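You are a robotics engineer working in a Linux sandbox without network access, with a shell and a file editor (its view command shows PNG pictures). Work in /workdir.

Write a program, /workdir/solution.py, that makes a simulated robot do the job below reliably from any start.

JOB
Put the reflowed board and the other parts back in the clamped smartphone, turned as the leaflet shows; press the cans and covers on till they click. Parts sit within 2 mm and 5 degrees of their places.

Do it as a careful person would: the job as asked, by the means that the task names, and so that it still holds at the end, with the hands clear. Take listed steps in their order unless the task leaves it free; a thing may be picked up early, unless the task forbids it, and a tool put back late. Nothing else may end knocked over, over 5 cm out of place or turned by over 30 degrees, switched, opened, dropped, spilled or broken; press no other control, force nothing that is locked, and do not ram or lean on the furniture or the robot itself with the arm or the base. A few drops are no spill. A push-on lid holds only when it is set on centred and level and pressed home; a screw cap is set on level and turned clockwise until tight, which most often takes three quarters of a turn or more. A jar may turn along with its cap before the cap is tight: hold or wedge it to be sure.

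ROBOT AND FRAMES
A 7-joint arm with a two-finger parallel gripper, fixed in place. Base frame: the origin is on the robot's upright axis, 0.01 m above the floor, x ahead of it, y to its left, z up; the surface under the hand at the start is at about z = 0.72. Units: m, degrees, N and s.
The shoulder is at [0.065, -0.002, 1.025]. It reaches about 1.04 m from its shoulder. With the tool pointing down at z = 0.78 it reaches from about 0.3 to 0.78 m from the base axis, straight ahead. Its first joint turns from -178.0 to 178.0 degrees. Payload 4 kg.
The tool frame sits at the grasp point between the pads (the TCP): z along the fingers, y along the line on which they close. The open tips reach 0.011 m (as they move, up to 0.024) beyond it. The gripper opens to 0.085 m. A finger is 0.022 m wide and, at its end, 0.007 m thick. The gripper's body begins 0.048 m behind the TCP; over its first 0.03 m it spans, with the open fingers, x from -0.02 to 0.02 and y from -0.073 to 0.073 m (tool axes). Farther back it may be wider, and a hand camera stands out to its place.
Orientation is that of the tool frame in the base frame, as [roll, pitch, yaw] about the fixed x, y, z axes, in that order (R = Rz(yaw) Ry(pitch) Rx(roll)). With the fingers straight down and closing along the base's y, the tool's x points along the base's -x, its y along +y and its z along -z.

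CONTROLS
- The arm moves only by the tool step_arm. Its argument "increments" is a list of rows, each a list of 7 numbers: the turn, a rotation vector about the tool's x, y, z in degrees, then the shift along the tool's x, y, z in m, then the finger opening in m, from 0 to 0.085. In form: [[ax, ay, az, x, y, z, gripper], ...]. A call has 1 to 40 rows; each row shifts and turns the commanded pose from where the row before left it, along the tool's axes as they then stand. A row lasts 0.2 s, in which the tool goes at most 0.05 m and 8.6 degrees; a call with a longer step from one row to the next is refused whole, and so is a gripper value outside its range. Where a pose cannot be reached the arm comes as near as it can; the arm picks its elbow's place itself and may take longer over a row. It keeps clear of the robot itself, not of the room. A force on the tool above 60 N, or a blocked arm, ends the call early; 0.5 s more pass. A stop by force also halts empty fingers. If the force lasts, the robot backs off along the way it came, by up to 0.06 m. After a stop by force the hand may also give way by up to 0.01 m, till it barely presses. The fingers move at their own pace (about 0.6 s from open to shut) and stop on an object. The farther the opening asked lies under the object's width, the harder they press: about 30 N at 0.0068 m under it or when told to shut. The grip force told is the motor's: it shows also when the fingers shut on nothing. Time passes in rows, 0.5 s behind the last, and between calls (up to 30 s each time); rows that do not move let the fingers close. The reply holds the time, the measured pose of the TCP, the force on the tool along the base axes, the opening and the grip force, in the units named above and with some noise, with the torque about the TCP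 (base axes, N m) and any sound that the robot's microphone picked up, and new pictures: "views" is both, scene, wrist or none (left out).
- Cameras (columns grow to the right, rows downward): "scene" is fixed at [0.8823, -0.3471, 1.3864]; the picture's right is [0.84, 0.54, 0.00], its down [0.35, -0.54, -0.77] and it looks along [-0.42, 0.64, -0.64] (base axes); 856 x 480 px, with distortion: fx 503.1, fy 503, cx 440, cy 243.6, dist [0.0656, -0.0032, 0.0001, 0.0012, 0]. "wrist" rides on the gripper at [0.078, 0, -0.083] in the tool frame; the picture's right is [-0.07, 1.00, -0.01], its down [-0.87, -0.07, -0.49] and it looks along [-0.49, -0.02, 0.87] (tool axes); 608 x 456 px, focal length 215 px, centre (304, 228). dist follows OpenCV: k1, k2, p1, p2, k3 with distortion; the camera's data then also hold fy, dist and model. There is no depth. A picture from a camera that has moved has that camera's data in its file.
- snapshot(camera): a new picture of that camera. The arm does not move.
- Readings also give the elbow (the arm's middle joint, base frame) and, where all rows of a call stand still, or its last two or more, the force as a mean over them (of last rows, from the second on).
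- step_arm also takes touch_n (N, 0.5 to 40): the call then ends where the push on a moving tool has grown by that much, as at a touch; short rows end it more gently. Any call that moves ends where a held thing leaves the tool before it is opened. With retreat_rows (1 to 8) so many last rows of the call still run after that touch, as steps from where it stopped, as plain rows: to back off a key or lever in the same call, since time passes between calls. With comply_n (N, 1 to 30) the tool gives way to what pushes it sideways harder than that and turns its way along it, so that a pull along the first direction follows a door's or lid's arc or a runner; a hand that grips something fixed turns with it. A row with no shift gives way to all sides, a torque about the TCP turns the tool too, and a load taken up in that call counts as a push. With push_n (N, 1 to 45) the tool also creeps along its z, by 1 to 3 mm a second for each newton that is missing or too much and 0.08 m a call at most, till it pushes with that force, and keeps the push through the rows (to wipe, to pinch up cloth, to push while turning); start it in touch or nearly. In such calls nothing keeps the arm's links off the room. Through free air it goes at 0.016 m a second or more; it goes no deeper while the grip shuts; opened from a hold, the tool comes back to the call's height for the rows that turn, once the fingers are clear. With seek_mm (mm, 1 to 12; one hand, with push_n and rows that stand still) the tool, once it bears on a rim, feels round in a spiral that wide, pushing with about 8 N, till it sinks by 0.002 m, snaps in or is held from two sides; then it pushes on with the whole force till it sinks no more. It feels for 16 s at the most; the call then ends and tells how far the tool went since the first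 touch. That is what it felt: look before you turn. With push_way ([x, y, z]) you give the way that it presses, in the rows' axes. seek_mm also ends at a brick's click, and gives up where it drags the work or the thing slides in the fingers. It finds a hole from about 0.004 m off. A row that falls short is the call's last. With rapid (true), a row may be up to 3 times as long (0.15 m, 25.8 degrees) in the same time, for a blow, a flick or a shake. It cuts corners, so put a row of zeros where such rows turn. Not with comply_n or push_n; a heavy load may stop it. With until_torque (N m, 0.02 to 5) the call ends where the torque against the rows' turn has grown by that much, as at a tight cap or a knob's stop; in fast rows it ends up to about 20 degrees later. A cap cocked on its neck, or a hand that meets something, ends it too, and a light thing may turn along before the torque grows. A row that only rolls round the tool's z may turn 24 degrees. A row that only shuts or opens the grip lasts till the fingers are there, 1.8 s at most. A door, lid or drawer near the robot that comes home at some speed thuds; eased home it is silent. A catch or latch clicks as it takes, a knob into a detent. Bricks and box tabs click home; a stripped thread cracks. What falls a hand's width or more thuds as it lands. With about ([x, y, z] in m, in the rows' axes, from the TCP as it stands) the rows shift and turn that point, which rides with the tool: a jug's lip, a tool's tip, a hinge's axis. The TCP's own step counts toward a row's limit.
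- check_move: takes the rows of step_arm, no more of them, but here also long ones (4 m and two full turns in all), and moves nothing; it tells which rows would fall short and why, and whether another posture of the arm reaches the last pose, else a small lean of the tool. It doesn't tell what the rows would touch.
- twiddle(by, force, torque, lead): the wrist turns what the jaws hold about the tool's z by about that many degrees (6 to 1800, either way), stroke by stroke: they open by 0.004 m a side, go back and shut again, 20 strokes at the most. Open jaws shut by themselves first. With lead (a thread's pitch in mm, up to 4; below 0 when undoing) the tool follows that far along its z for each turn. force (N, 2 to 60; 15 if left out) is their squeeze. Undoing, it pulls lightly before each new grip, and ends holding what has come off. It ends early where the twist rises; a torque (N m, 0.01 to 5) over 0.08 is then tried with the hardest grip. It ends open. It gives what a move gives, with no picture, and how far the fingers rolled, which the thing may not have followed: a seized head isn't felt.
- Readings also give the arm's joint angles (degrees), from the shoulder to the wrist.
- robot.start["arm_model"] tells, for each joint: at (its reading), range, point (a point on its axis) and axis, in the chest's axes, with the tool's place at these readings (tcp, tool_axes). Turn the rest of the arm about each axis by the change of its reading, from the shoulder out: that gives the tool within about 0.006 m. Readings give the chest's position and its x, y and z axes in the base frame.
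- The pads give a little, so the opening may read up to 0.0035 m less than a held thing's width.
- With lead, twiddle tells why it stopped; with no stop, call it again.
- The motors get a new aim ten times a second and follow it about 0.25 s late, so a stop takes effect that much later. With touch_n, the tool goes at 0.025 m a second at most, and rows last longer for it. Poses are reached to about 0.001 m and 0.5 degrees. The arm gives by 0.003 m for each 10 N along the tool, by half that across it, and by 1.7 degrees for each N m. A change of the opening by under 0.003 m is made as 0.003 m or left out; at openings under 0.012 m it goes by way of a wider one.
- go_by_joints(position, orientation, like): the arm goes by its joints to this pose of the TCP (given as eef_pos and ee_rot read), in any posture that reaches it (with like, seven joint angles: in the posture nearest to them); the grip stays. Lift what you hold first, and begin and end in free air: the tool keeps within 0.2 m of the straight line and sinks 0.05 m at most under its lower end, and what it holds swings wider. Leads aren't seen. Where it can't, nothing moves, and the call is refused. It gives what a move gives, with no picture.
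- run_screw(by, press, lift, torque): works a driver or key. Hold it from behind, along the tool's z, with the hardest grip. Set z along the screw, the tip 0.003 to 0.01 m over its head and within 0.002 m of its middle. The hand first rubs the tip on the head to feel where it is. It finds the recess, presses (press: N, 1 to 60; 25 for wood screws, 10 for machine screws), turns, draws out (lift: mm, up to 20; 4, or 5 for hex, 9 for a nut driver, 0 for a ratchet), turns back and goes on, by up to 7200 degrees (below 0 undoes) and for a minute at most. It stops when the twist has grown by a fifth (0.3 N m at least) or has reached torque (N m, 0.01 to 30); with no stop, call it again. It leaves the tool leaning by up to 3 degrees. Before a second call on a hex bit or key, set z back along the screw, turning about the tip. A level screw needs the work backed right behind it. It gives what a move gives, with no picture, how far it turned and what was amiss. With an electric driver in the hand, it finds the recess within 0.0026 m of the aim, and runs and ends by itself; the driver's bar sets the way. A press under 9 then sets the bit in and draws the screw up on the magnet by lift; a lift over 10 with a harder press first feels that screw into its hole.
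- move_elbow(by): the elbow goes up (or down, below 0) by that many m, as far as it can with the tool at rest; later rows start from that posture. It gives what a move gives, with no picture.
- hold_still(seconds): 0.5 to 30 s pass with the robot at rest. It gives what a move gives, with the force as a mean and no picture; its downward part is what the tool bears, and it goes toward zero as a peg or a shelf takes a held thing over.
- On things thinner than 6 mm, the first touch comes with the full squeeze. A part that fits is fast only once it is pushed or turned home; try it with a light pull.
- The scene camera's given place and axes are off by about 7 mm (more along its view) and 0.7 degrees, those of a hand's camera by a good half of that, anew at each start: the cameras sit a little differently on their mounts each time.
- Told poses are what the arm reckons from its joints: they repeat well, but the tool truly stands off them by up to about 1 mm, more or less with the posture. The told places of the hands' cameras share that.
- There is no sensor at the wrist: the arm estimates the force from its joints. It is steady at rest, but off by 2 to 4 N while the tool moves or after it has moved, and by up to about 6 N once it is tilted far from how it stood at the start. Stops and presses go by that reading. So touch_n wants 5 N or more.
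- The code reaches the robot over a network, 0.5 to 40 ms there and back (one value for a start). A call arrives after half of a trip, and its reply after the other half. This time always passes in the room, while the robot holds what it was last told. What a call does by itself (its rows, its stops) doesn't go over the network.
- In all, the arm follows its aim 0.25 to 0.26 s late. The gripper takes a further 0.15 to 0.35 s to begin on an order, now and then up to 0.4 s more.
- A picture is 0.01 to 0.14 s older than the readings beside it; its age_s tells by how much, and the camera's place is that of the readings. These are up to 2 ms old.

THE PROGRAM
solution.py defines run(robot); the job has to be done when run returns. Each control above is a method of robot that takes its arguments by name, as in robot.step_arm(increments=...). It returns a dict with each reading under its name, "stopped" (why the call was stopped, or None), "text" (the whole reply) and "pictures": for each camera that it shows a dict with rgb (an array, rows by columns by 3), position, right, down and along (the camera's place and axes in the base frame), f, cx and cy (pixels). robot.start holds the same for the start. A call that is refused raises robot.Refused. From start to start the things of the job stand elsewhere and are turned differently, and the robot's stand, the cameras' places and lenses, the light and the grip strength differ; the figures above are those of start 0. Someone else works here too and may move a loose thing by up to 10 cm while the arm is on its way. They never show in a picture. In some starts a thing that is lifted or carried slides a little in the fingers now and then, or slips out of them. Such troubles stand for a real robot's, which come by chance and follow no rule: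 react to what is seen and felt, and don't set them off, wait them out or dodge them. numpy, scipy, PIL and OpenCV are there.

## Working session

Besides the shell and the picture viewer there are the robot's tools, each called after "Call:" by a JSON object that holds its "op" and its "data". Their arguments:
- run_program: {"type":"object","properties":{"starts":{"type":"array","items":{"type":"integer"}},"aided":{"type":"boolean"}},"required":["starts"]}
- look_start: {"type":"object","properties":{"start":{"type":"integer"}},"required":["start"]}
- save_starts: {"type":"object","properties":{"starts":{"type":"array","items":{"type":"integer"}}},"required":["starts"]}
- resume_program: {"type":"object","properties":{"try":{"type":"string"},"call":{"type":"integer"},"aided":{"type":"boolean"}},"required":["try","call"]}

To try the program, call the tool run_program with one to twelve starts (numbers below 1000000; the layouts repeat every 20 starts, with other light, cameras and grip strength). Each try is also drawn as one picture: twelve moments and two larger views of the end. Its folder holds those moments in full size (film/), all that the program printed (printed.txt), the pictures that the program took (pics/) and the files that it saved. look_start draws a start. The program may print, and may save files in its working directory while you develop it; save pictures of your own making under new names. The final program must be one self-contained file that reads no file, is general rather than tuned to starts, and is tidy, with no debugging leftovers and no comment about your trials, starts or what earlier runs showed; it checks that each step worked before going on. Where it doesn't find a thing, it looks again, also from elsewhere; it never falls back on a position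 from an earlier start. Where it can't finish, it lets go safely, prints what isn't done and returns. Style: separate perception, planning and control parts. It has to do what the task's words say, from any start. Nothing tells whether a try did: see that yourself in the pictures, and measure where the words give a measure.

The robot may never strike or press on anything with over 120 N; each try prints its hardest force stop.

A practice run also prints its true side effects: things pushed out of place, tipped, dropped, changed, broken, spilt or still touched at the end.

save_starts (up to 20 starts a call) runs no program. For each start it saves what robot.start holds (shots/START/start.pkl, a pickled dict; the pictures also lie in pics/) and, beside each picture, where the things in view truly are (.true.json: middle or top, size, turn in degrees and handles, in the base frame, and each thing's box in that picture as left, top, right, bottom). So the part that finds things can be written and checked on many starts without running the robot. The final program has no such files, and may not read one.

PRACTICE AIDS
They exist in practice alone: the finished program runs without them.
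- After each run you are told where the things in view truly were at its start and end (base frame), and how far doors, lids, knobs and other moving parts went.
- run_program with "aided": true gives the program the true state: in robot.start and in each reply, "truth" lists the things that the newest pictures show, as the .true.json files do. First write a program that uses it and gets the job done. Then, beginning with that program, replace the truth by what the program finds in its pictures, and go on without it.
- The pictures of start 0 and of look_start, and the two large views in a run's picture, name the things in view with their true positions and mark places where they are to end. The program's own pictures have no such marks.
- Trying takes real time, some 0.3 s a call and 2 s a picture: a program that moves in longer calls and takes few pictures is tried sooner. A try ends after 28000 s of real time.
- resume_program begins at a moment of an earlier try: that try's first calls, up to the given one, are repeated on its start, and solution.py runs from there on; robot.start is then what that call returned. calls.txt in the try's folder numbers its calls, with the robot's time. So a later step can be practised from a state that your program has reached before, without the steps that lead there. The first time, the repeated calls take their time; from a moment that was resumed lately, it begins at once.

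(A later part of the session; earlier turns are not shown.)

```bash
cd /workdir && cat src/20_view.py src/22_search.py src/25_edges.py src/28_identify.py
```

```text
# =============================================================================================
# Perception: pictures
# =============================================================================================

def white_balance(picture):
    """Gains that bring the palest large surface, the bench, to a standard grey."""
    colours = picture["rgb"][::4, ::4].reshape(-1, 3).astype(np.float32)
    paleness = colours.min(1)
    return 180 / np.maximum(np.median(colours[paleness >= np.percentile(paleness, 75)], axis=0), 10)


def tones(colours):
    """Log brightness, and hue and saturation as one complex number."""
    red, green, blue = np.moveaxis(np.log(np.maximum(colours, 0) + 20), -1, 0)
    return (red + green + blue) / 3, (red - green) / 2 ** 0.5 + 1j * (red + green - 2 * blue) / 6 ** 0.5


def likeness(seen, expected):
    """How well tones suit the expected colours, from 0 to 1."""
    brightness, colour = tones(expected.astype(np.float32))
    miss = (seen[1] - colour) * np.exp(-1j * np.angle(colour))
    return np.exp(-0.5 * (((seen[0] - brightness) / 0.45) ** 2 + (miss.real / (0.15 + 0.3 * abs(colour))) ** 2
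                          + (miss.imag / (0.15 + 0.1 * abs(colour))) ** 2))


class View:
    """A picture with the place of its camera; mount is the camera's true pose in its told one."""

    def __init__(self, picture, mount=np.eye(4), blockers=(), gain=1.0):
        axes = np.array([picture["right"], picture["down"], picture["along"]]).T
        self.told = pose(1000 * np.array(picture["position"]), Rotation.from_matrix(axes).as_matrix())
        self.pose = self.told @ mount
        self.focal = np.array([picture["f"], picture.get("fy", picture["f"])])
        self.middle = np.array([picture["cx"], picture["cy"]]) - 0.5
        self.image = (gain * picture["rgb"]).astype(np.float32)
        if "dist" in picture:
            matrix = np.vstack([np.column_stack([np.diag(self.focal), self.middle]), Z])
            self.image = cv2.undistort(self.image, matrix, np.array(picture["dist"]))
        self.blockers = list(blockers)

    @property
    def eye(self):
        return self.pose[:3, 3]

    def project(self, points, camera=None):
        local = apply(inv(self.pose if camera is None else camera), points)
        return self.middle + self.focal * local[..., :2] / np.maximum(local[..., 2:], 1.0)

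    def rays(self, pixels):
        return unit(np.insert((pixels - self.middle) / self.focal, 2, 1.0, -1)) @ self.pose[:3, :3].T

    def shows(self, pixels, margin=4):
        return np.all((pixels > margin) & (pixels < np.array(self.image.shape[1::-1]) - margin), axis=-1)

    def sample(self, pixels):
        """Colours at a two-dimensional array of pixel places."""
        return cv2.remap(self.image, pixels.astype(np.float32), None, cv2.INTER_CUBIC, borderMode=cv2.BORDER_REPLICATE)

    def clear(self):
        """For every fourth row and column, whether the blockers leave it free."""
        grid = 4.0 * np.dstack(np.meshgrid(*map(range, self.image[::4, ::4].shape[1::-1])))
        depths = [body.cast(self.eye, self.rays(grid.reshape(-1, 2)))[0].reshape(grid.shape[:2]) for body in self.blockers]
        return np.isinf([np.full(grid.shape[:2], np.inf), *depths]).all(0).astype(np.uint8)


# =============================================================================================
# Perception: searching a picture for a thing
# =============================================================================================

def from_above(bodies, points):
    """Height and paint of what lies uppermost at each point."""
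    origin = np.append(points[:, :2].mean(0), 1e6)
    rays = unit(points - origin)
    depth, paint, _ = cast(bodies, origin, rays)
    return origin[2] + depth * rays[:, 2], paint


def scattered(points, count):
    """Numbers of that many points which lie far apart."""
    chosen, distance = [], np.linalg.norm(points - points.mean(0), axis=1) + 1e3
    for _ in range(min(count, len(points))):
        chosen.append(distance.argmax())
        distance = np.minimum(distance, np.linalg.norm(points - points[chosen[-1]], axis=1))
    return chosen


class Pattern:
    """How a thing looks from above: some points in each of its paints, and some on its edges."""

    def __init__(self, prisms, symmetry):
        body = [Body(prisms, np.eye(4))]
        self.radius = max(np.linalg.norm(prism.outline, axis=1).max() for prism in prisms)
        self.step = float(np.clip(self.radius / 18, 0.6, 2.0))
        turns = int(np.ceil(2 * np.pi * self.radius / (2.5 * self.step) / symmetry))
        self.yaws = np.arange(turns) * 360 / symmetry / turns

        side = np.arange(-self.radius, self.radius, self.step / 3)
        grid = np.dstack(np.meshgrid(side, side, 0)).reshape(-1, 3)
        heights, paints = from_above(body, grid)
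        self.level = np.median(heights[paints != UNKNOWN])
        self.patches = {}
        for paint in set(paints) - {UNKNOWN}:
            depth = cv2.distanceTransform((paints == paint).reshape(len(side), -1).astype(np.uint8), cv2.DIST_L2, 3).ravel()
            if depth.max() > 3.5 and paint != PAINT["lens"]:
                inner = grid[depth > min(0.45 * depth.max(), 6)]
                self.patches[paint] = inner[scattered(inner, 16)]

        points, tangents = map(np.vstack, zip(*[prism.rim(self.step) for prism in prisms]))
        points, normals = points * (1, 1, 0), np.cross(tangents, Z)
        paints = [from_above(body, points + way * normals)[1] for way in (-1.4 * self.step, -0.05, 0.05, 1.4 * self.step)]
        clean = np.flatnonzero((paints[0] == paints[1]) & (paints[1] != paints[2]) & (paints[2] == paints[3]))
        clean = clean[scattered(points[clean], 40)]
        self.points, self.facings = points[clean], np.degrees(np.arctan2(normals[clean, 1], normals[clean, 0]))
        self.ring = np.insert(disc((0, 0), 2 * self.radius + 8, (0, 0), "unknown").outline, 2, 0, 1)


class Chart:
    """A view redrawn from straight above, true to scale at one height."""

    def __init__(self, view, centre, radius, step):
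        self.side = step * np.arange(-int(radius / step), int(radius / step) + 1)
        pixels = view.project(centre + np.dstack(np.meshgrid(self.side, self.side, 0))).astype(np.float32)
        self.seen = cv2.erode(cv2.remap(view.clear, pixels / 4, None, cv2.INTER_NEAREST), np.ones((3, 3)))
        blur = max(0.1, 0.4 * step * view.focal[0] / max(view.eye[2] - centre[2], 50))
        image = cv2.remap(cv2.GaussianBlur(view.image, (0, 0), blur), pixels, None, cv2.INTER_LINEAR)
        sharpened = 1.7 * image - 0.7 * cv2.GaussianBlur(image, (0, 0), 2.5)  # colours bleed into small things
        self.tones = tones(np.stack([image, sharpened]))
        gx, gy = (cv2.Sobel(np.sqrt(np.maximum(image, 0) + 10), -1, *order, scale=1 / 8) for order in ((1, 0), (0, 1)))
        straight, slanted = (gx * gx - gy * gy).sum(2), (2 * gx * gy).sum(2)
        self.edges = []
        for angle in np.arange(8) * np.pi / 4:
            strength = np.sqrt(np.maximum(straight * float(np.cos(angle)) + slanted * float(np.sin(angle))
                                          - 0.5 * np.hypot(straight, slanted), 0))
            self.edges.append(cv2.dilate(self.seen * strength / (strength + 0.4), np.ones((3, 3))))


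@dataclass
class Sighting:
    score: float
    pose: np.ndarray
    view: View


def sight(view, pattern, centre, radius, scales, count=3, taken=()):
    """The likeliest poses of an upright thing whose foot is near the centre, and at its height.

    Places inside the taken outlines are left out.
    """
    top = np.add(centre, Z * pattern.level * np.mean(scales))
    border = int((pattern.radius + 4) * max(scales) / pattern.step) + 2
    chart = Chart(view, top, radius + (border + 1) * pattern.step, pattern.step)
    paints = {paint: chart.seen * likeness(chart.tones, COLOURS[paint]).max(0) for paint in pattern.patches}
    side = chart.side[border:-border]

    def mean_at(maps, points):
        total = np.zeros((len(side),) * 2, np.float32)
        for values, (column, row, _) in zip(maps, border + np.rint(points / pattern.step).astype(int)):
            total += values[row:row + len(side), column:column + len(side)]
        return total / len(points)

    best, yaws = np.zeros((2, len(side), len(side)), np.float32)
    for yaw, scale in itertools.product(pattern.yaws, scales):
        R = scale * rot(-Z * yaw)
        score = mean_at([chart.edges[i] for i in np.rint((pattern.facings + yaw) / 22.5).astype(int) % 8], pattern.points @ R)
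        colour = np.prod([mean_at(itertools.repeat(paints[paint]), points @ R) for paint, points in pattern.patches.items()], 0)
        score *= colour ** (1 / len(paints))
        if list(paints) == [BLACK]:  # unlike a shadow, a black thing ends on all sides
            score *= (1 - mean_at(itertools.repeat(paints[BLACK]), pattern.ring)) ** 3
        yaws[score > best] = yaw
        best = np.maximum(best, score)

    sightings, smooth = [], cv2.GaussianBlur(best, (0, 0), 0.8)
    for outline in taken:
        cv2.fillConvexPoly(smooth, np.rint(((outline - centre)[:, :2] - side[0]) / pattern.step).astype(np.int32), 0)
    for _ in range(count):
        column, row = cv2.minMaxLoc(smooth)[3]
        T = pose(np.add(centre, (side[column], side[row], 0)), rot(Z * yaws[row, column]))
        sightings.append(Sighting(float(best[row, column] * (smooth[row, column] > 0)), T, view))
        cv2.circle(smooth, (column, row), border // 2, 0, -1)
    return sightings


# =============================================================================================
# Perception: fitting a body's edges to pictures
# =============================================================================================

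class Edges:
    """The edges of a body that stand clear in a view, and the picture's contrast across them."""

    STEP = 0.5

    def __init__(self, view, body, others, reach):
        self.view = view
        size = np.ptp(body.prisms[0].outline, axis=0).max()
        points, tangents = map(np.vstack, zip(*[
            prism.rim(np.clip(np.ptp(prism.outline, axis=0).max() / 25, 0.7 if size < 30 else 1.0, 3)) for prism in body.prisms]))
        places = body.to_base(points)
        pixels = view.project(places)
        along = unit(view.project(body.to_base(points + 0.1 * tangents)) - pixels)
        across = along @ [[0, 1], [-1, 0]]

        probes = pixels[:, None] + across[:, None] * np.array([-1.4, -0.1, 0.1, 1.4])[:, None]
        depth, paint, owner = (a.reshape(-1, 4) for a in
                               cast([body, *others, *view.blockers], view.eye, view.rays(probes.reshape(-1, 2))))
        own = (owner[:, 1:3] == 0) & (paint[:, 1:3] != UNKNOWN)
        steady = (paint[:, [0, 3]] == paint[:, 1:3]) | (paint[:, 1:3] == UNKNOWN)
        keep = (view.shows(pixels) & own.any(1) & steady.all(1) & (paint[:, 1] != paint[:, 2]) & (paint != HIDDEN).all(1)
                & (depth[:, 1:3].min(1) > np.linalg.norm(places - view.eye, axis=1) - 0.6))
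        self.points, self.pixels, self.across = points[keep], pixels[keep], across[keep]
        self.offsets = np.arange(-reach, reach + 0.01, self.STEP)
        self.contrast = self._contrast(along[keep], paint[keep, 1:3]) if keep.any() else np.zeros((0, len(self.offsets)))

    def _contrast(self, along, paints):
        """For each edge point and offset, how well the change of colour suits its paints, from 0 to 1."""
        offsets = self.offsets[0] + self.STEP * np.arange(-3, len(self.offsets) + 3)
        line = self.pixels[:, None] + self.across[:, None] * offsets[:, None]
        colours = np.mean([self.view.sample(line + aside * along[:, None]) for aside in (-0.7, 0, 0.7)], axis=0)
        before, after = (np.where((paints[:, i] == UNKNOWN)[:, None, None], seen, COLOURS[paints[:, i]][:, None])
                         for i, seen in enumerate((colours[:, :-6], colours[:, 6:])))
        change = np.maximum(((colours[:, 4:-2] - colours[:, 2:-4]) * unit(after - before)).sum(2), 0)
        return change / (change + 20)

    def score(self, shifts):
        """Total contrast for each row of shifts across the edges."""
        columns = np.clip(np.rint((shifts - self.offsets[0]) / self.STEP).astype(int), 0, len(self.offsets) - 1)
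        return (self.contrast[np.arange(len(self.points)), columns] * (abs(shifts) < self.offsets[-1])).sum(-1)

    def peaks(self, width):
        """Offset and strength of the best contrast near each edge point."""
        left, middle, right = self.contrast[:, :-2], self.contrast[:, 1:-1], self.contrast[:, 2:]
        place = self.offsets[1:-1] + self.STEP * np.clip((left - right) / (2 * (left - 2 * middle + right) - 1e-9), -1, 1)
        strength = middle * ((middle >= left) & (middle > right))
        best = (np.arange(len(place)), np.argmax(strength * np.exp(-0.5 * (place / width) ** 2), axis=1))
        return place[best], strength[best]


@dataclass
class Fit:
    body: Body
    support: float          # share of the expected edges that the pictures show
    count: int              # number of expected edge points


def align(views, body, spread, others=(), search=True, rounds=3):
    """Fit a body to views of it; spread gives the expected errors of its position and turn in its own axes."""
    spread = np.array(spread, float)

    def model(values):
        return body.moved(body.pose @ pose(values[:3] * spread[:3], rot(values[3:] * spread[3:])))

    def observe(values, reach):
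        """The edges, and how far each moves across itself with each value."""
        edges = [Edges(view, model(values), others, reach) for view in views]
        nudged = [model(values + step) for step in 1e-3 * np.eye(6)]
        return edges, [1e3 * np.column_stack([((e.view.project(b.to_base(e.points)) - e.pixels) * e.across).sum(1)
                                              for b in nudged]) for e in edges]

    values = np.zeros(6)
    if search:
        size = np.ptp(body.prisms[0].outline, axis=0).max()
        error = spread[:3].max() + size / 2 * np.radians(spread[3:].max())
        reach = np.ceil(min(25, 2 + 2.5 * error * views[0].focal[0] / norm(views[0].eye - body.pose[:3, 3])))
        edges, slopes = observe(values, reach)
        noise, best = np.random.default_rng(0), values[None]
        for width, count in ((1.0, 900), (0.4, 400), (0.2, 300), (0.1, 200)):
            trials = np.vstack([best, best[np.arange(count) % len(best)] + width * noise.normal(size=(count, 6))])
            scores = sum(e.score(trials @ slope.T) for e, slope in zip(edges, slopes))
            best = trials[np.argsort(-scores * np.exp(-0.01 * (trials ** 2).sum(1)), kind="stable")[:10]]
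        values = best[0]

    for width in np.geomspace(1.5, 0.8, rounds):
        edges, slopes = observe(values, 3)
        slope = np.vstack(slopes)
        offset, strength = map(np.concatenate, zip(*[e.peaks(width) for e in edges]))
        step = np.zeros(6)
        for tolerance in width * np.array([1, 0.7, 0.5, 0.4, 0.4]):
            weight = 10 * strength ** 2 / (1 + ((offset - slope @ step) / tolerance) ** 2) ** 1.5
            step = np.linalg.solve(slope.T * weight @ slope + np.eye(6), slope.T @ (weight * offset) - values)
        values = values + step
    found = (abs(offset - slope @ step) < 0.7) & (strength > 0.2)
    return Fit(model(values), found.sum() / max(len(found), 10), len(found))


def calibrate(views, bodies):
    """The body and the camera's mount that agree best with separate fits of one body to each view."""
    marks = np.array(list(itertools.product((-25, 25), (-55, 0, 55), [0])))
    seen = [view.project(body.to_base(marks)) for view, body in zip(views, bodies)]

    def model(values):
        return (Body(bodies[0].prisms, bodies[-1].pose @ pose(values[:3], rot(values[3:6])), 1 + 0.06 * values[6]),
                pose(4 * values[7:10], rot(0.4 * values[10:])))

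    def errors(values):
        body, mount = model(values)
        misses = [view.project(body.to_base(marks), view.told @ mount) - pixels for view, pixels in zip(views, seen)]
        return np.r_[np.ravel(misses) / 0.5, values[6:], body.pose[:2, 2] / 0.003]

    return model(least_squares(errors, np.zeros(13), loss="soft_l1").x)


# =============================================================================================
# Perception: telling the parts apart
# =============================================================================================

def resemblance(view, body, others=()):
    """How well the colours in a view suit the body's paints, blurred as by a lens, from 0 to 1."""
    outline = view.project(body.to_base(np.vstack([prism.rim(3)[0] for prism in body.prisms])))
    step = (np.ptp(outline, axis=0).max() + 6) / 60
    pixels = outline.min(0) - 3 + step * np.dstack(np.meshgrid(range(60), range(60)))
    _, paints, owner = cast([body, *others, *view.blockers], view.eye, view.rays(pixels.reshape(-1, 2)))
    paints = np.where(owner == 0, paints, UNKNOWN).reshape(60, 60) * view.shows(pixels)
    seen = view.sample(pixels)
    expected = cv2.GaussianBlur(np.where(paints[..., None] == UNKNOWN, seen, COLOURS[paints]), (0, 0), 1.3 / step)
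    match, scores, weights = likeness(tones(seen), expected), [0.01], [0.01]
    for paint in set(paints.ravel()) - {UNKNOWN, PAINT["lens"]}:
        inner = cv2.erode((paints == paint).astype(np.uint8), np.ones((3, 3))) > 0
        if inner.any():
            scores.append(match[inner].mean() + 0.01)
            weights.append(inner.sum() ** 0.5)
    return float(np.exp(np.average(np.log(scores), weights=weights)))


def corners(part, body, margin=0.0):
    """The corners of the part's foot."""
    return body.to_base(np.insert(box((0, 0), np.add(part.size[:2], 2 * margin), (0, 0), "unknown").outline, 2, 0, 1))


def right_way_round(view, tray):
    """The tray turned so that its cap, a thin blue line in a picture, is at the bluer end."""
    cap = np.dstack(np.meshgrid((CAP_X, CAP_X + 0.5), np.linspace(-8, 8, 12), CAP_TOP - 0.5))
    return max((tray, tray.moved(tray.pose @ turn(z=180))),
               key=lambda body: view.sample(view.project(body.to_base(cap))).mean((0, 1)) @ (0.5, -1.5, 1))


def best_fit(part, sightings, scale, least, others=()):
    """The fit that suits one of the sightings best in its edges and colours, or None if none has the least support."""
    spread = (2, 2, 3, 3, 3, 2) if part.kind == "back" else (0.8, 0.8, 0.7, 1, 1, 1 + 45 / part.pattern.radius)
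    best, merit = None, 0.0
    for sighting in sorted(sightings, key=lambda s: -s.score)[:10]:
        if sighting.score > 0.1:
            fit = align([sighting.view], Body(part.prisms, sighting.pose, scale), spread, others)
            if part.kind == "tray":
                fit.body = right_way_round(sighting.view, fit.body)
            colour = resemblance(sighting.view, fit.body, others)
            quality = fit.support * fit.count / (fit.count + 10) * (colour * sighting.score) ** 0.3
            if fit.support > least and fit.count > 15 and colour > 0.35 and quality > merit:
                best, merit = fit, quality
                best.info = np.array((sighting.score, fit.support, fit.count, colour))  #DBG
    return best


def identify(views, parts, phone, levels, taken=()):
    """The bodies of those parts that the views seem to show; levels are the heights that they may stand on.

    Larger parts come first, so that their details are not taken for smaller ones.
    """
    found, taken = {}, list(taken)
    for part in sorted(parts, key=lambda part: -part.size[0] * part.size[1]):
        sightings = []
        for view, level in itertools.product(views, [BENCH] if part.kind == "back" else levels):
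            height = part.height_on(level, phone)
            centre = np.append(apply(view.pose, 70 * Z)[:2], height)
            hidden = [corners(PARTS[-1], phone, 6)] if level < 0 else []
            sightings += sight(view, part.pattern, centre, 0.7 * (view.eye[2] - height), [phone.scale], 3, taken + hidden)
        fit = best_fit(part, sightings, phone.scale, 0.55)
        if fit:
            found[part] = fit.body
            fit.body.info = fit.info  #DBG
            taken.append(corners(part, fit.body, 3))
    return found
```

```bash
cd /workdir && cat src/40_arm.py src/50_survey.py
```

```text
# =============================================================================================
# Control: the arm
# =============================================================================================

class Trouble(Exception):
    """A step did not work out."""


class Kinematics:
    """The arm's joints, for the posture with the elbow straight up."""

    def __init__(self, start):
        model = start["arm_model"]
        chest = pose(1000 * np.array(start["chest position"]), np.array(start["chest axes"]).T)
        self.zero = np.array(model["at"])
        self.low, self.high = np.array(model["range"]).T
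        self.points = apply(chest, 1000 * np.array(model["point"]))
        self.axes = unit(np.array(model["axis"]) @ chest[:3, :3].T)
        tool_axes = Rotation.from_matrix(np.array(model["tool_axes"]).T).as_matrix()
        self.tool = chest @ pose(1000 * np.array(model["tcp"]), tool_axes)
        self.shoulder = np.append(self.points[0, :2], self.points[1, 2])
        self.upper_arm = norm(self.points[3] - self.points[1])
        self.forearm = norm(self.points[5] - self.points[3])
        self.hand = norm(self.tool[:3, 3] - self.points[5])

    def forward(self, joints):
        """The tool's pose and its Jacobian."""
        T, points, axes = np.eye(4), [], []
        for point, axis, angle in zip(self.points, self.axes, joints - self.zero):
            points.append(apply(T, point))
            axes.append(T[:3, :3] @ axis)
            R = rot(axis * angle)
            T = T @ pose(point - R @ point, R)
        T = T @ self.tool
        return T, np.vstack([np.radians(np.cross(axes, T[:3, 3] - np.array(points))).T, np.array(axes).T])

    def outward(self, position):
        return bearing(position[:2] - self.shoulder[:2])

    def slack(self, T):
        """How much farther the wrist could still go from the shoulder."""
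        return self.upper_arm + self.forearm - norm(apply(T, -self.hand * Z) - self.shoulder)

    def solve(self, T):
        """Joint angles for a tool pose, or None if it is out of reach. The elbow tips aside only if it has to."""
        if self.slack(T) < 3:
            return None
        wrist = apply(T, -self.hand * Z) - self.shoulder
        a, b, c = self.upper_arm, self.forearm, norm(wrist)
        bend = np.degrees(np.arccos(np.clip((c * c - a * a - b * b) / (2 * a * b), -1, 1)))
        lift = np.degrees(np.arccos(wrist[2] / c) - np.arccos(np.clip((a * a + c * c - b * b) / (2 * a * c), -1, 1)))
        out = bearing(wrist)
        local = rot(-Y * (lift + bend)) @ rot(-Z * out) @ T[:3, 2]
        joints = np.array([out, lift, 0, bend, -bearing(local), np.degrees(np.arccos(np.clip(local[2], -1, 1))),
                           wrap(bearing(T[:3, 1]) + 90 - out)])
        free = [0, 1, 3, 4, 5, 6]
        for joints[2] in (0, 25, -25, 45, -45):
            for _ in range(20):
                reached, jacobian = self.forward(joints)
                error = np.append(T[:3, 3] - reached[:3, 3], rotvec(T @ inv(reached)))
                if norm(error) < 0.01:
                    break
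                step = np.linalg.lstsq(jacobian[:, free], error, rcond=None)[0]
                joints[free] = wrap(joints[free] + step * min(1.0, 20 / np.abs(step).max()))
            if norm(error) < 0.01 and np.all((joints > self.low + 4) & (joints < self.high - 4)):
                return joints
        return None

    def leaned(self, T, slack=5.0):
        """The pose, leaned outward as far as it takes to reach it."""
        axis = rot(Z * self.outward(T[:3, 3])) @ -Y
        for angle in range(40):
            leaned = pose(T[:3, 3], rot(angle * axis) @ T[:3, :3])
            if self.slack(leaned) > slack:
                break
        return leaned


class Arm:
    """Moves the tool and keeps track of the pose that it is commanded to."""

    def __init__(self, robot):
        self.robot = robot
        self.kinematics = Kinematics(robot.start)
        self.clicks = 0
        self.lost_at = None   # where a thing last left the fingers
        self._read(robot.start)
        self.opening = min(85.0, self.gap)
        self.aim = self.tool

    def _read(self, reply):
        self.reply = reply
        self.tool = pose(1000 * np.array(reply["eef_pos"]),
                         Rotation.from_euler("xyz", reply["ee_rot"], degrees=True).as_matrix())
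        self.joints = np.array(reply["joint angles"])
        self.force = np.array(reply["force"])
        self.gap = 1000 * reply["finger_gap"]
        self.squeeze = reply["grasp_force"]
        self.stopped = reply["stopped"]
        self.clicks += any(line.startswith("heard") and ("snap" in line or "click" in line) for line in reply["text"].splitlines())
        hook(self)  #DBG

    def _call(self, control, **arguments):
        """One call of the robot. Only a stop because a thing has left the fingers is no trouble."""
        try:
            self._read(control(**arguments))
        except self.robot.Refused as refusal:
            self.aim = self.tool
            raise Trouble(f"the robot refused a move ({refusal})") from refusal
        if self.stopped:
            self.aim = self.tool
            if "left the tool" not in self.reply["text"]:
                raise Trouble(f"the arm was stopped ({self.stopped})")
            self.lost_at = self.tool[:3, 3]

    def _follow(self, waypoints, **options):
        """One call through the waypoints, in the robot's own resolution so that the aim stays known."""
        rows = []
        for waypoint in waypoints:
            step = inv(self.aim) @ waypoint
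            angles, offset = np.round(rotvec(step), 2), np.round(step[:3, 3], 1)
            self.aim = self.aim @ pose(offset, rot(angles))
            rows.append([float(v) for v in (*angles, *(offset / 1000), round(self.opening, 1) / 1000)])
        self._call(self.robot.step_arm, increments=rows, **options)

    def line(self, target, pace=20.0):
        """Move straight; pace is the length of a row."""
        for _ in range(3):
            step = inv(self.aim) @ target
            count = int(np.clip(np.ceil(max(norm(step[:3, 3]) / pace, norm(rotvec(step)) / 5) - 0.1), 1, 40))
            self._follow([between(self.aim, target, (i + 1) / count) for i in range(count)])
            if not self.stopped:
                return

    def swing(self, target, splits=2):
        """Move by the joints through free air, in legs short enough for the tool to keep its height."""
        joints = self.kinematics.solve(target)
        if joints is None:
            raise Trouble("a pose is out of reach")
        middle = self.kinematics.forward((self.joints + joints) / 2)[0]
        sag = (self.tool[2, 3] + target[2, 3]) / 2 - middle[2, 3]
        if splits and 4 < sag < 60 and self.kinematics.solve(shift(z=sag) @ middle) is not None:
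            self.swing(shift(z=sag) @ middle, splits - 1)
            return self.swing(target, splits - 1)
        for _ in range(3):
            self._call(self.robot.go_by_joints, position=(target[:3, 3] / 1000).tolist(), like=joints.tolist(),
                       orientation=Rotation.from_matrix(target[:3, :3]).as_euler("xyz", degrees=True).tolist())
            if not self.stopped and norm(target[:3, 3] - self.tool[:3, 3]) < 2:
                self.aim = target
                return
        self.aim = self.tool
        raise Trouble("the arm did not get to a pose")

    def grip(self, opening):
        before, self.opening = self.opening, float(np.clip(opening, 0, 85))
        if self.opening != before:
            self.line(self.aim)

    def holds(self, width):
        return abs(self.gap - width) < 1.8 and self.squeeze > 4

    def rest(self, lift=0.0):
        """Stay where the tool is, or just above, without pressing on anything."""
        self.line(pose(self.tool[:3, 3] + lift * Z, self.aim[:3, :3]))

    def lag(self, way):
        """How far the tool is held back from its aim."""
        return float((self.aim[:3, 3] - self.tool[:3, 3]) @ way)

    def creep(self, target, pace=1.5):
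        """Go to the target in short steps; stop early, and return True, if the tool touches something."""
        origin, way = self.aim, target[:3, 3] - self.aim[:3, 3]
        count = max(1, round(norm(way) / pace))
        for i in range(count):
            self.line(between(origin, target, (i + 1) / count))
            if self.lag(unit(way)) > 1.1:
                return True
        return False

    def push(self, way, force, reach=30.0, pace=2.5):
        """Push ever harder until something clicks or the force is reached; return whether it clicked."""
        clicks, idle = self.clicks, self.force
        for _ in range(int(reach / pace)):
            self.line(pose(pace * way) @ self.aim)
            if self.clicks > clicks or (idle - self.force) @ way > force:
                break
        return self.clicks > clicks

    def photograph(self, camera):
        """Wait until the arm is at rest and take a picture."""
        self._follow([self.aim], views=camera)
        return self.reply["pictures"][camera]


# =============================================================================================
# Planning: where to look
# =============================================================================================

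WORK_AREA = (450.0, 0.0, 760.0), 650.0   # middle and half width of where the arm could reach a phone
FREE_SPACE = (-485, -900), (485, 225)    # in the phone's frame: over the bench and short of the leaflet
HAND_OUTLINE = (100, 25, -90), (100, -25, -90), (0, 75, -60), (0, -75, -60), (-50, 0, -150)
TRAVEL_HEIGHT = 18.0                     # of the fingertips over the phone


def intrusion(phone, tool):
    """How far, and which way, the hand sticks out of the free space."""
    points = apply(inv(phone.pose) @ tool, HAND_OUTLINE)[:, :2]
    beyond = points - np.clip(points, *FREE_SPACE)
    return phone.pose[:3, :2] @ (beyond.max(0, initial=0) + beyond.min(0, initial=0))


def raised(phone, tool, gap=0.0, height=TRAVEL_HEIGHT):
    """The tool's pose moved up or down until the fingertips are that high over the phone."""
    return shift(z=phone.pose[2, 3] + height + tip_length(gap) - tool[2, 3]) @ tool


class Lookout:
    """Takes the hand's camera round to find the phone and the parts."""

    def __init__(self, arm):
        self.arm = arm
        self.mount, self.gain = np.eye(4), None
        self.phone = None   # grows by the parts that are fitted
        self.places = {}    # the body of each loose part, where it was last seen

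    def look(self):
        picture = self.arm.photograph("wrist")
        if self.gain is None:
            self.gain = white_balance(picture)
        keep(self)  #DBG
        return View(picture, self.mount, [fingers(self.arm.tool, self.arm.gap)], self.gain)

    def look_from(self, tool):
        """Look from this pose, or from as near to it as the room and the arm's reach allow."""
        if self.phone:
            tool = pose(-intrusion(self.phone, tool)) @ tool
        self.arm.swing(self.arm.kinematics.leaned(tool))
        return self.look()

    def look_down(self, point, height, swivel=0.0, ahead=35.0):
        """Look from above with the fingertips that high over a point, and the point that far toward the camera."""
        heading = self.arm.kinematics.outward(point) + swivel
        return self.look_from(hand_down(point + Z * (height + tip_length(0)), heading) @ shift(x=-ahead))

    def look_near(self, point, height=10.0, ahead=35.0):
        """Look down on a place of the bench, with the fingers out of the way."""
        self.arm.grip(85)
        return self.look_down(np.append(point[:2], self.phone.pose[2, 3]), height, 0, ahead)

    def spot_phone(self, pattern):
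        """Roughly where the phone is: by the fixed camera, or else by the hand's from several places."""
        picture = self.arm.robot.start["pictures"]["scene"]
        for azimuth in (0, 35, -35, 70, -70, None):
            found = sight(View(picture, gain=white_balance(picture)), pattern, *WORK_AREA, (0.95, 1.05), 1)[0]
            if found.score > 0.17:
                return found.pose
            if azimuth is not None:
                self.look_down(rot(Z * azimuth) @ (550, 0, WORK_AREA[0][2]), 200)
                picture = self.arm.reply["pictures"]["wrist"]
        raise Trouble("the phone is nowhere to be seen")

    def measure_phone(self):
        """Find the phone's pose and size, and with them how the camera truly sits on the hand."""
        pattern = Pattern(chassis() + clamps(), 1)
        phone, views, bodies = Body(chassis(), self.spot_phone(pattern)), [], []
        for height, swivel, ahead in ((140, 0, 35), (90, 70, 75), (30, 140, 20), (20, 80, 0), (25, 0, 60), (20, -80, 80),
                                      (25, -140, 30), (100, -90, -10)):
            view = self.look_down(phone.pose[:3, 3], height, swivel, ahead)
            fits = []
            for scale in (phone.scale,) if len(views) > 2 else phone.scale * np.arange(0.88, 1.13, 0.04):
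                T = sight(view, pattern, phone.pose[:3, 3], 45, [scale], 1)[0].pose
                fits.append(align([view], Body(phone.prisms, T, scale), (1.5, 1.5, 3, 0.5, 0.5, 1.5)))
            fit = align([view], max(fits, key=lambda fit: fit.support).body, (2, 2, 4, 1, 1, 1), search=False)
            log('phone view', swivel, fit.support, fit.count, fit.body.scale)  #DBG
            if fit.support > 0.5:
                views.append(view)
                bodies.append(fit.body)
                phone, self.mount = calibrate(views, bodies)
        if len(views) < 5:
            raise Trouble("the phone could not be measured")

        spot = phone.to_base((8.5, 34, -POCKET_DEPTH))
        T = hand_down(spot + Z * tip_length(14), yaw_of(phone.pose) + 90)
        self.arm.grip(14)
        self.arm.swing(shift(z=40) @ T)
        self.arm.line(shift(z=15) @ T)
        if not self.arm.creep(shift(z=-15) @ T):
            raise Trouble("the phone could not be felt")
        error = Z * (self.arm.tool[2, 3] - T[2, 3])
        log('touch', error[2], self.arm.force, self.arm.gap)  #DBG
        self.arm.line(shift(z=40) @ T)
        self.mount = pose(error @ views[0].told[:3, :3]) @ self.mount
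        self.phone = phone.moved(pose(error) @ phone.pose)
        PHONE[:] = [self.phone]; log('phone', self.phone.pose, self.phone.scale, 'mount', self.mount, 'gain', self.gain)  #DBG

    def survey(self):
        """Look over the bench on both sides of the phone and note where the parts seem to be."""
        stations = (-150, 50), (-280, 50), (-280, -120), (-150, -120), (180, -130), (330, -140), (340, 20), (180, 40)
        views = [self.look_near(apply(self.phone.pose, (x, y, 0)), 65, 25) for x, y in stations]
        self.places = identify(views, PARTS, self.phone, [STAND])
        log('survey misses', [p.name for p in PARTS if p not in self.places])  #DBG

    def candidates(self, part):
        """Where a part may be: where it was last seen, and then what a widening search of the bench suggests."""
        origin = self.places.get(part, self.phone).pose[:3, 3]
        if part in self.places:
            yield self.places[part]
        large = part.pattern.radius > 40
        grid = [apply(self.phone.pose, (x, y, 0)) for x in range(-385, 386, 110) for y in range(-190, 90, 90)]
        taken = [corners(other, body, 3) for other, body in self.places.items() if other is not part]
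        for station in [origin] + sorted(grid, key=lambda point: norm(point - origin)):
            view = self.look_near(station, 80 if large else 15)
            yield from identify([view], [part], self.phone, [BENCH, STAND, 0], taken).values()

    def recognise(self, part, guess):
        """Look closely at a guessed place; return the part's body if it is there."""
        view = self.look_near(guess.pose[:3, 3], max(5, part.pattern.radius - 45), min(70, 90 - 0.7 * part.pattern.radius))
        sightings = sight(view, part.pattern, guess.pose[:3, 3], 15, [guess.scale], 2)
        fit = best_fit(part, sightings, guess.scale, 0.6)
        log('recognise', part.name, fit and fit.info, fit and off_truth(part, fit.body))  #DBG
        return fit and fit.body

    def find(self, part):
        for guess in self.candidates(part):
            body = self.recognise(part, guess)
            if body:
                self.places[part] = body
                return body
        raise Trouble("it is nowhere to be seen")

    def measure(self, part, body, tool):
        """A loose part's pose from two looks, the second of them from this pose of the tool."""
        views = [self.look_from(tool @ shift(x=-60)), self.look_from(tool)]
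        tilt, yaw = 2.5 if part.kind == "back" else 0.3, 30 / part.pattern.radius
        body = align(views[:1], body, (0.8, 0.8, 1, tilt, tilt, yaw)).body
        fit = align(views, body, (0.4, 0.4, 2, tilt, tilt, yaw / 2))
        log('measure', fit.support, fit.count, off_truth(part, fit.body), 'level', (fit.body.pose[2, 3] - self.phone.pose[2, 3]) / body.scale + part.hollow)  #DBG
        error = fit.body.pose[2, 3] - part.height_on(STAND, self.phone)
        if abs(error) < 2 and part.kind != "back":   # a stand is level, and its height is better known than seen
            T = pose(fit.body.pose[:3, 3] - 0.75 * error * Z, rot(Z * yaw_of(fit.body.pose)))
            fit = align(views[:1], body.moved(T), (0.5, 0.5, 0, 0, 0, yaw / 2), search=False)
        if fit.support < 0.5:
            raise Trouble("it is no longer where it was")
        self.places[part] = fit.body
        return fit.body

    def measure_held(self, part, held):
        """Look at the part in the fingers and the phone below; return the part's pose in the tool's frame."""
        view, tool = self.look(), self.arm.tool
        spread = np.abs(np.array([(0.3, 0.25, 2.0), (0.4, 0.6, 0.5)]) @ held[:3, :3]).ravel()
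        fit = align([view], Body(part.prisms, tool @ held, self.phone.scale), spread, [self.phone])
        log('held', fit.support, fit.count, (inv(tool) @ fit.body.pose)[:3, 3] - held[:3, 3], rotvec(inv(tool) @ fit.body.pose @ inv(held)))  #DBG
        self.refit_phone([view], fit.body)
        return inv(tool) @ fit.body.pose if fit.support > 0.5 else held

    def refit_phone(self, views, other):
        """The arm's own errors differ with its posture, so the phone is measured anew beside each part."""
        fit = align(views, self.phone, (0.3, 0.3, 0, 0, 0, 0.1), [other], search=False)
        log('  phone', fit.support, fit.count, inv(self.phone.pose) @ fit.body.pose)  #DBG
        if fit.support > 0.5 and fit.count > 100:
            self.phone = fit.body

    def inspect(self, part):
        """Look at a part that lies on its seat; return its pose relative to the seat."""
        T = raised(self.phone, hand_down(part.seat_in(self.phone)[:3, 3], bearing(self.arm.aim[:3, 0])), height=14)
        views = [self.look_from(T), self.look_from(T @ shift(x=-60))]
        body = self.places[part]
        self.refit_phone(views, body)
        angle = 60 / part.pattern.radius
        body = align(views[1:], body, (1.2, 1.2, 0.5, 0.3, 0.3, angle), [self.phone]).body
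        fit = align(views, body, (0.3, 0.3, 1, angle / 2, angle / 2, angle / 3), [self.phone])
        colour = max(resemblance(view, fit.body, [self.phone]) for view in views)
        offset = min(part.like_poses(inv(part.seat_in(self.phone)) @ fit.body.pose), key=lambda T: abs(yaw_of(T)))
        log('inspect', fit.support, fit.count, colour, offset, 'true', true_seat(part))  #DBG
        if colour < 0.5 or fit.support < 0.45 and fit.count > 40:
            raise Trouble("it is not to be seen on its seat")
        self.places[part] = fit.body
        return offset

    def note_fitted(self, part):
        """From now on the part belongs to the phone."""
        local = inv(self.phone.pose) @ self.places.pop(part).pose
        local = pose((*local[:2, 3] / self.phone.scale, part.seat[2]), rot(Z * yaw_of(local)))
        self.phone = replace(self.phone, prisms=self.phone.prisms + [prism.moved(local) for prism in part.prisms])
```

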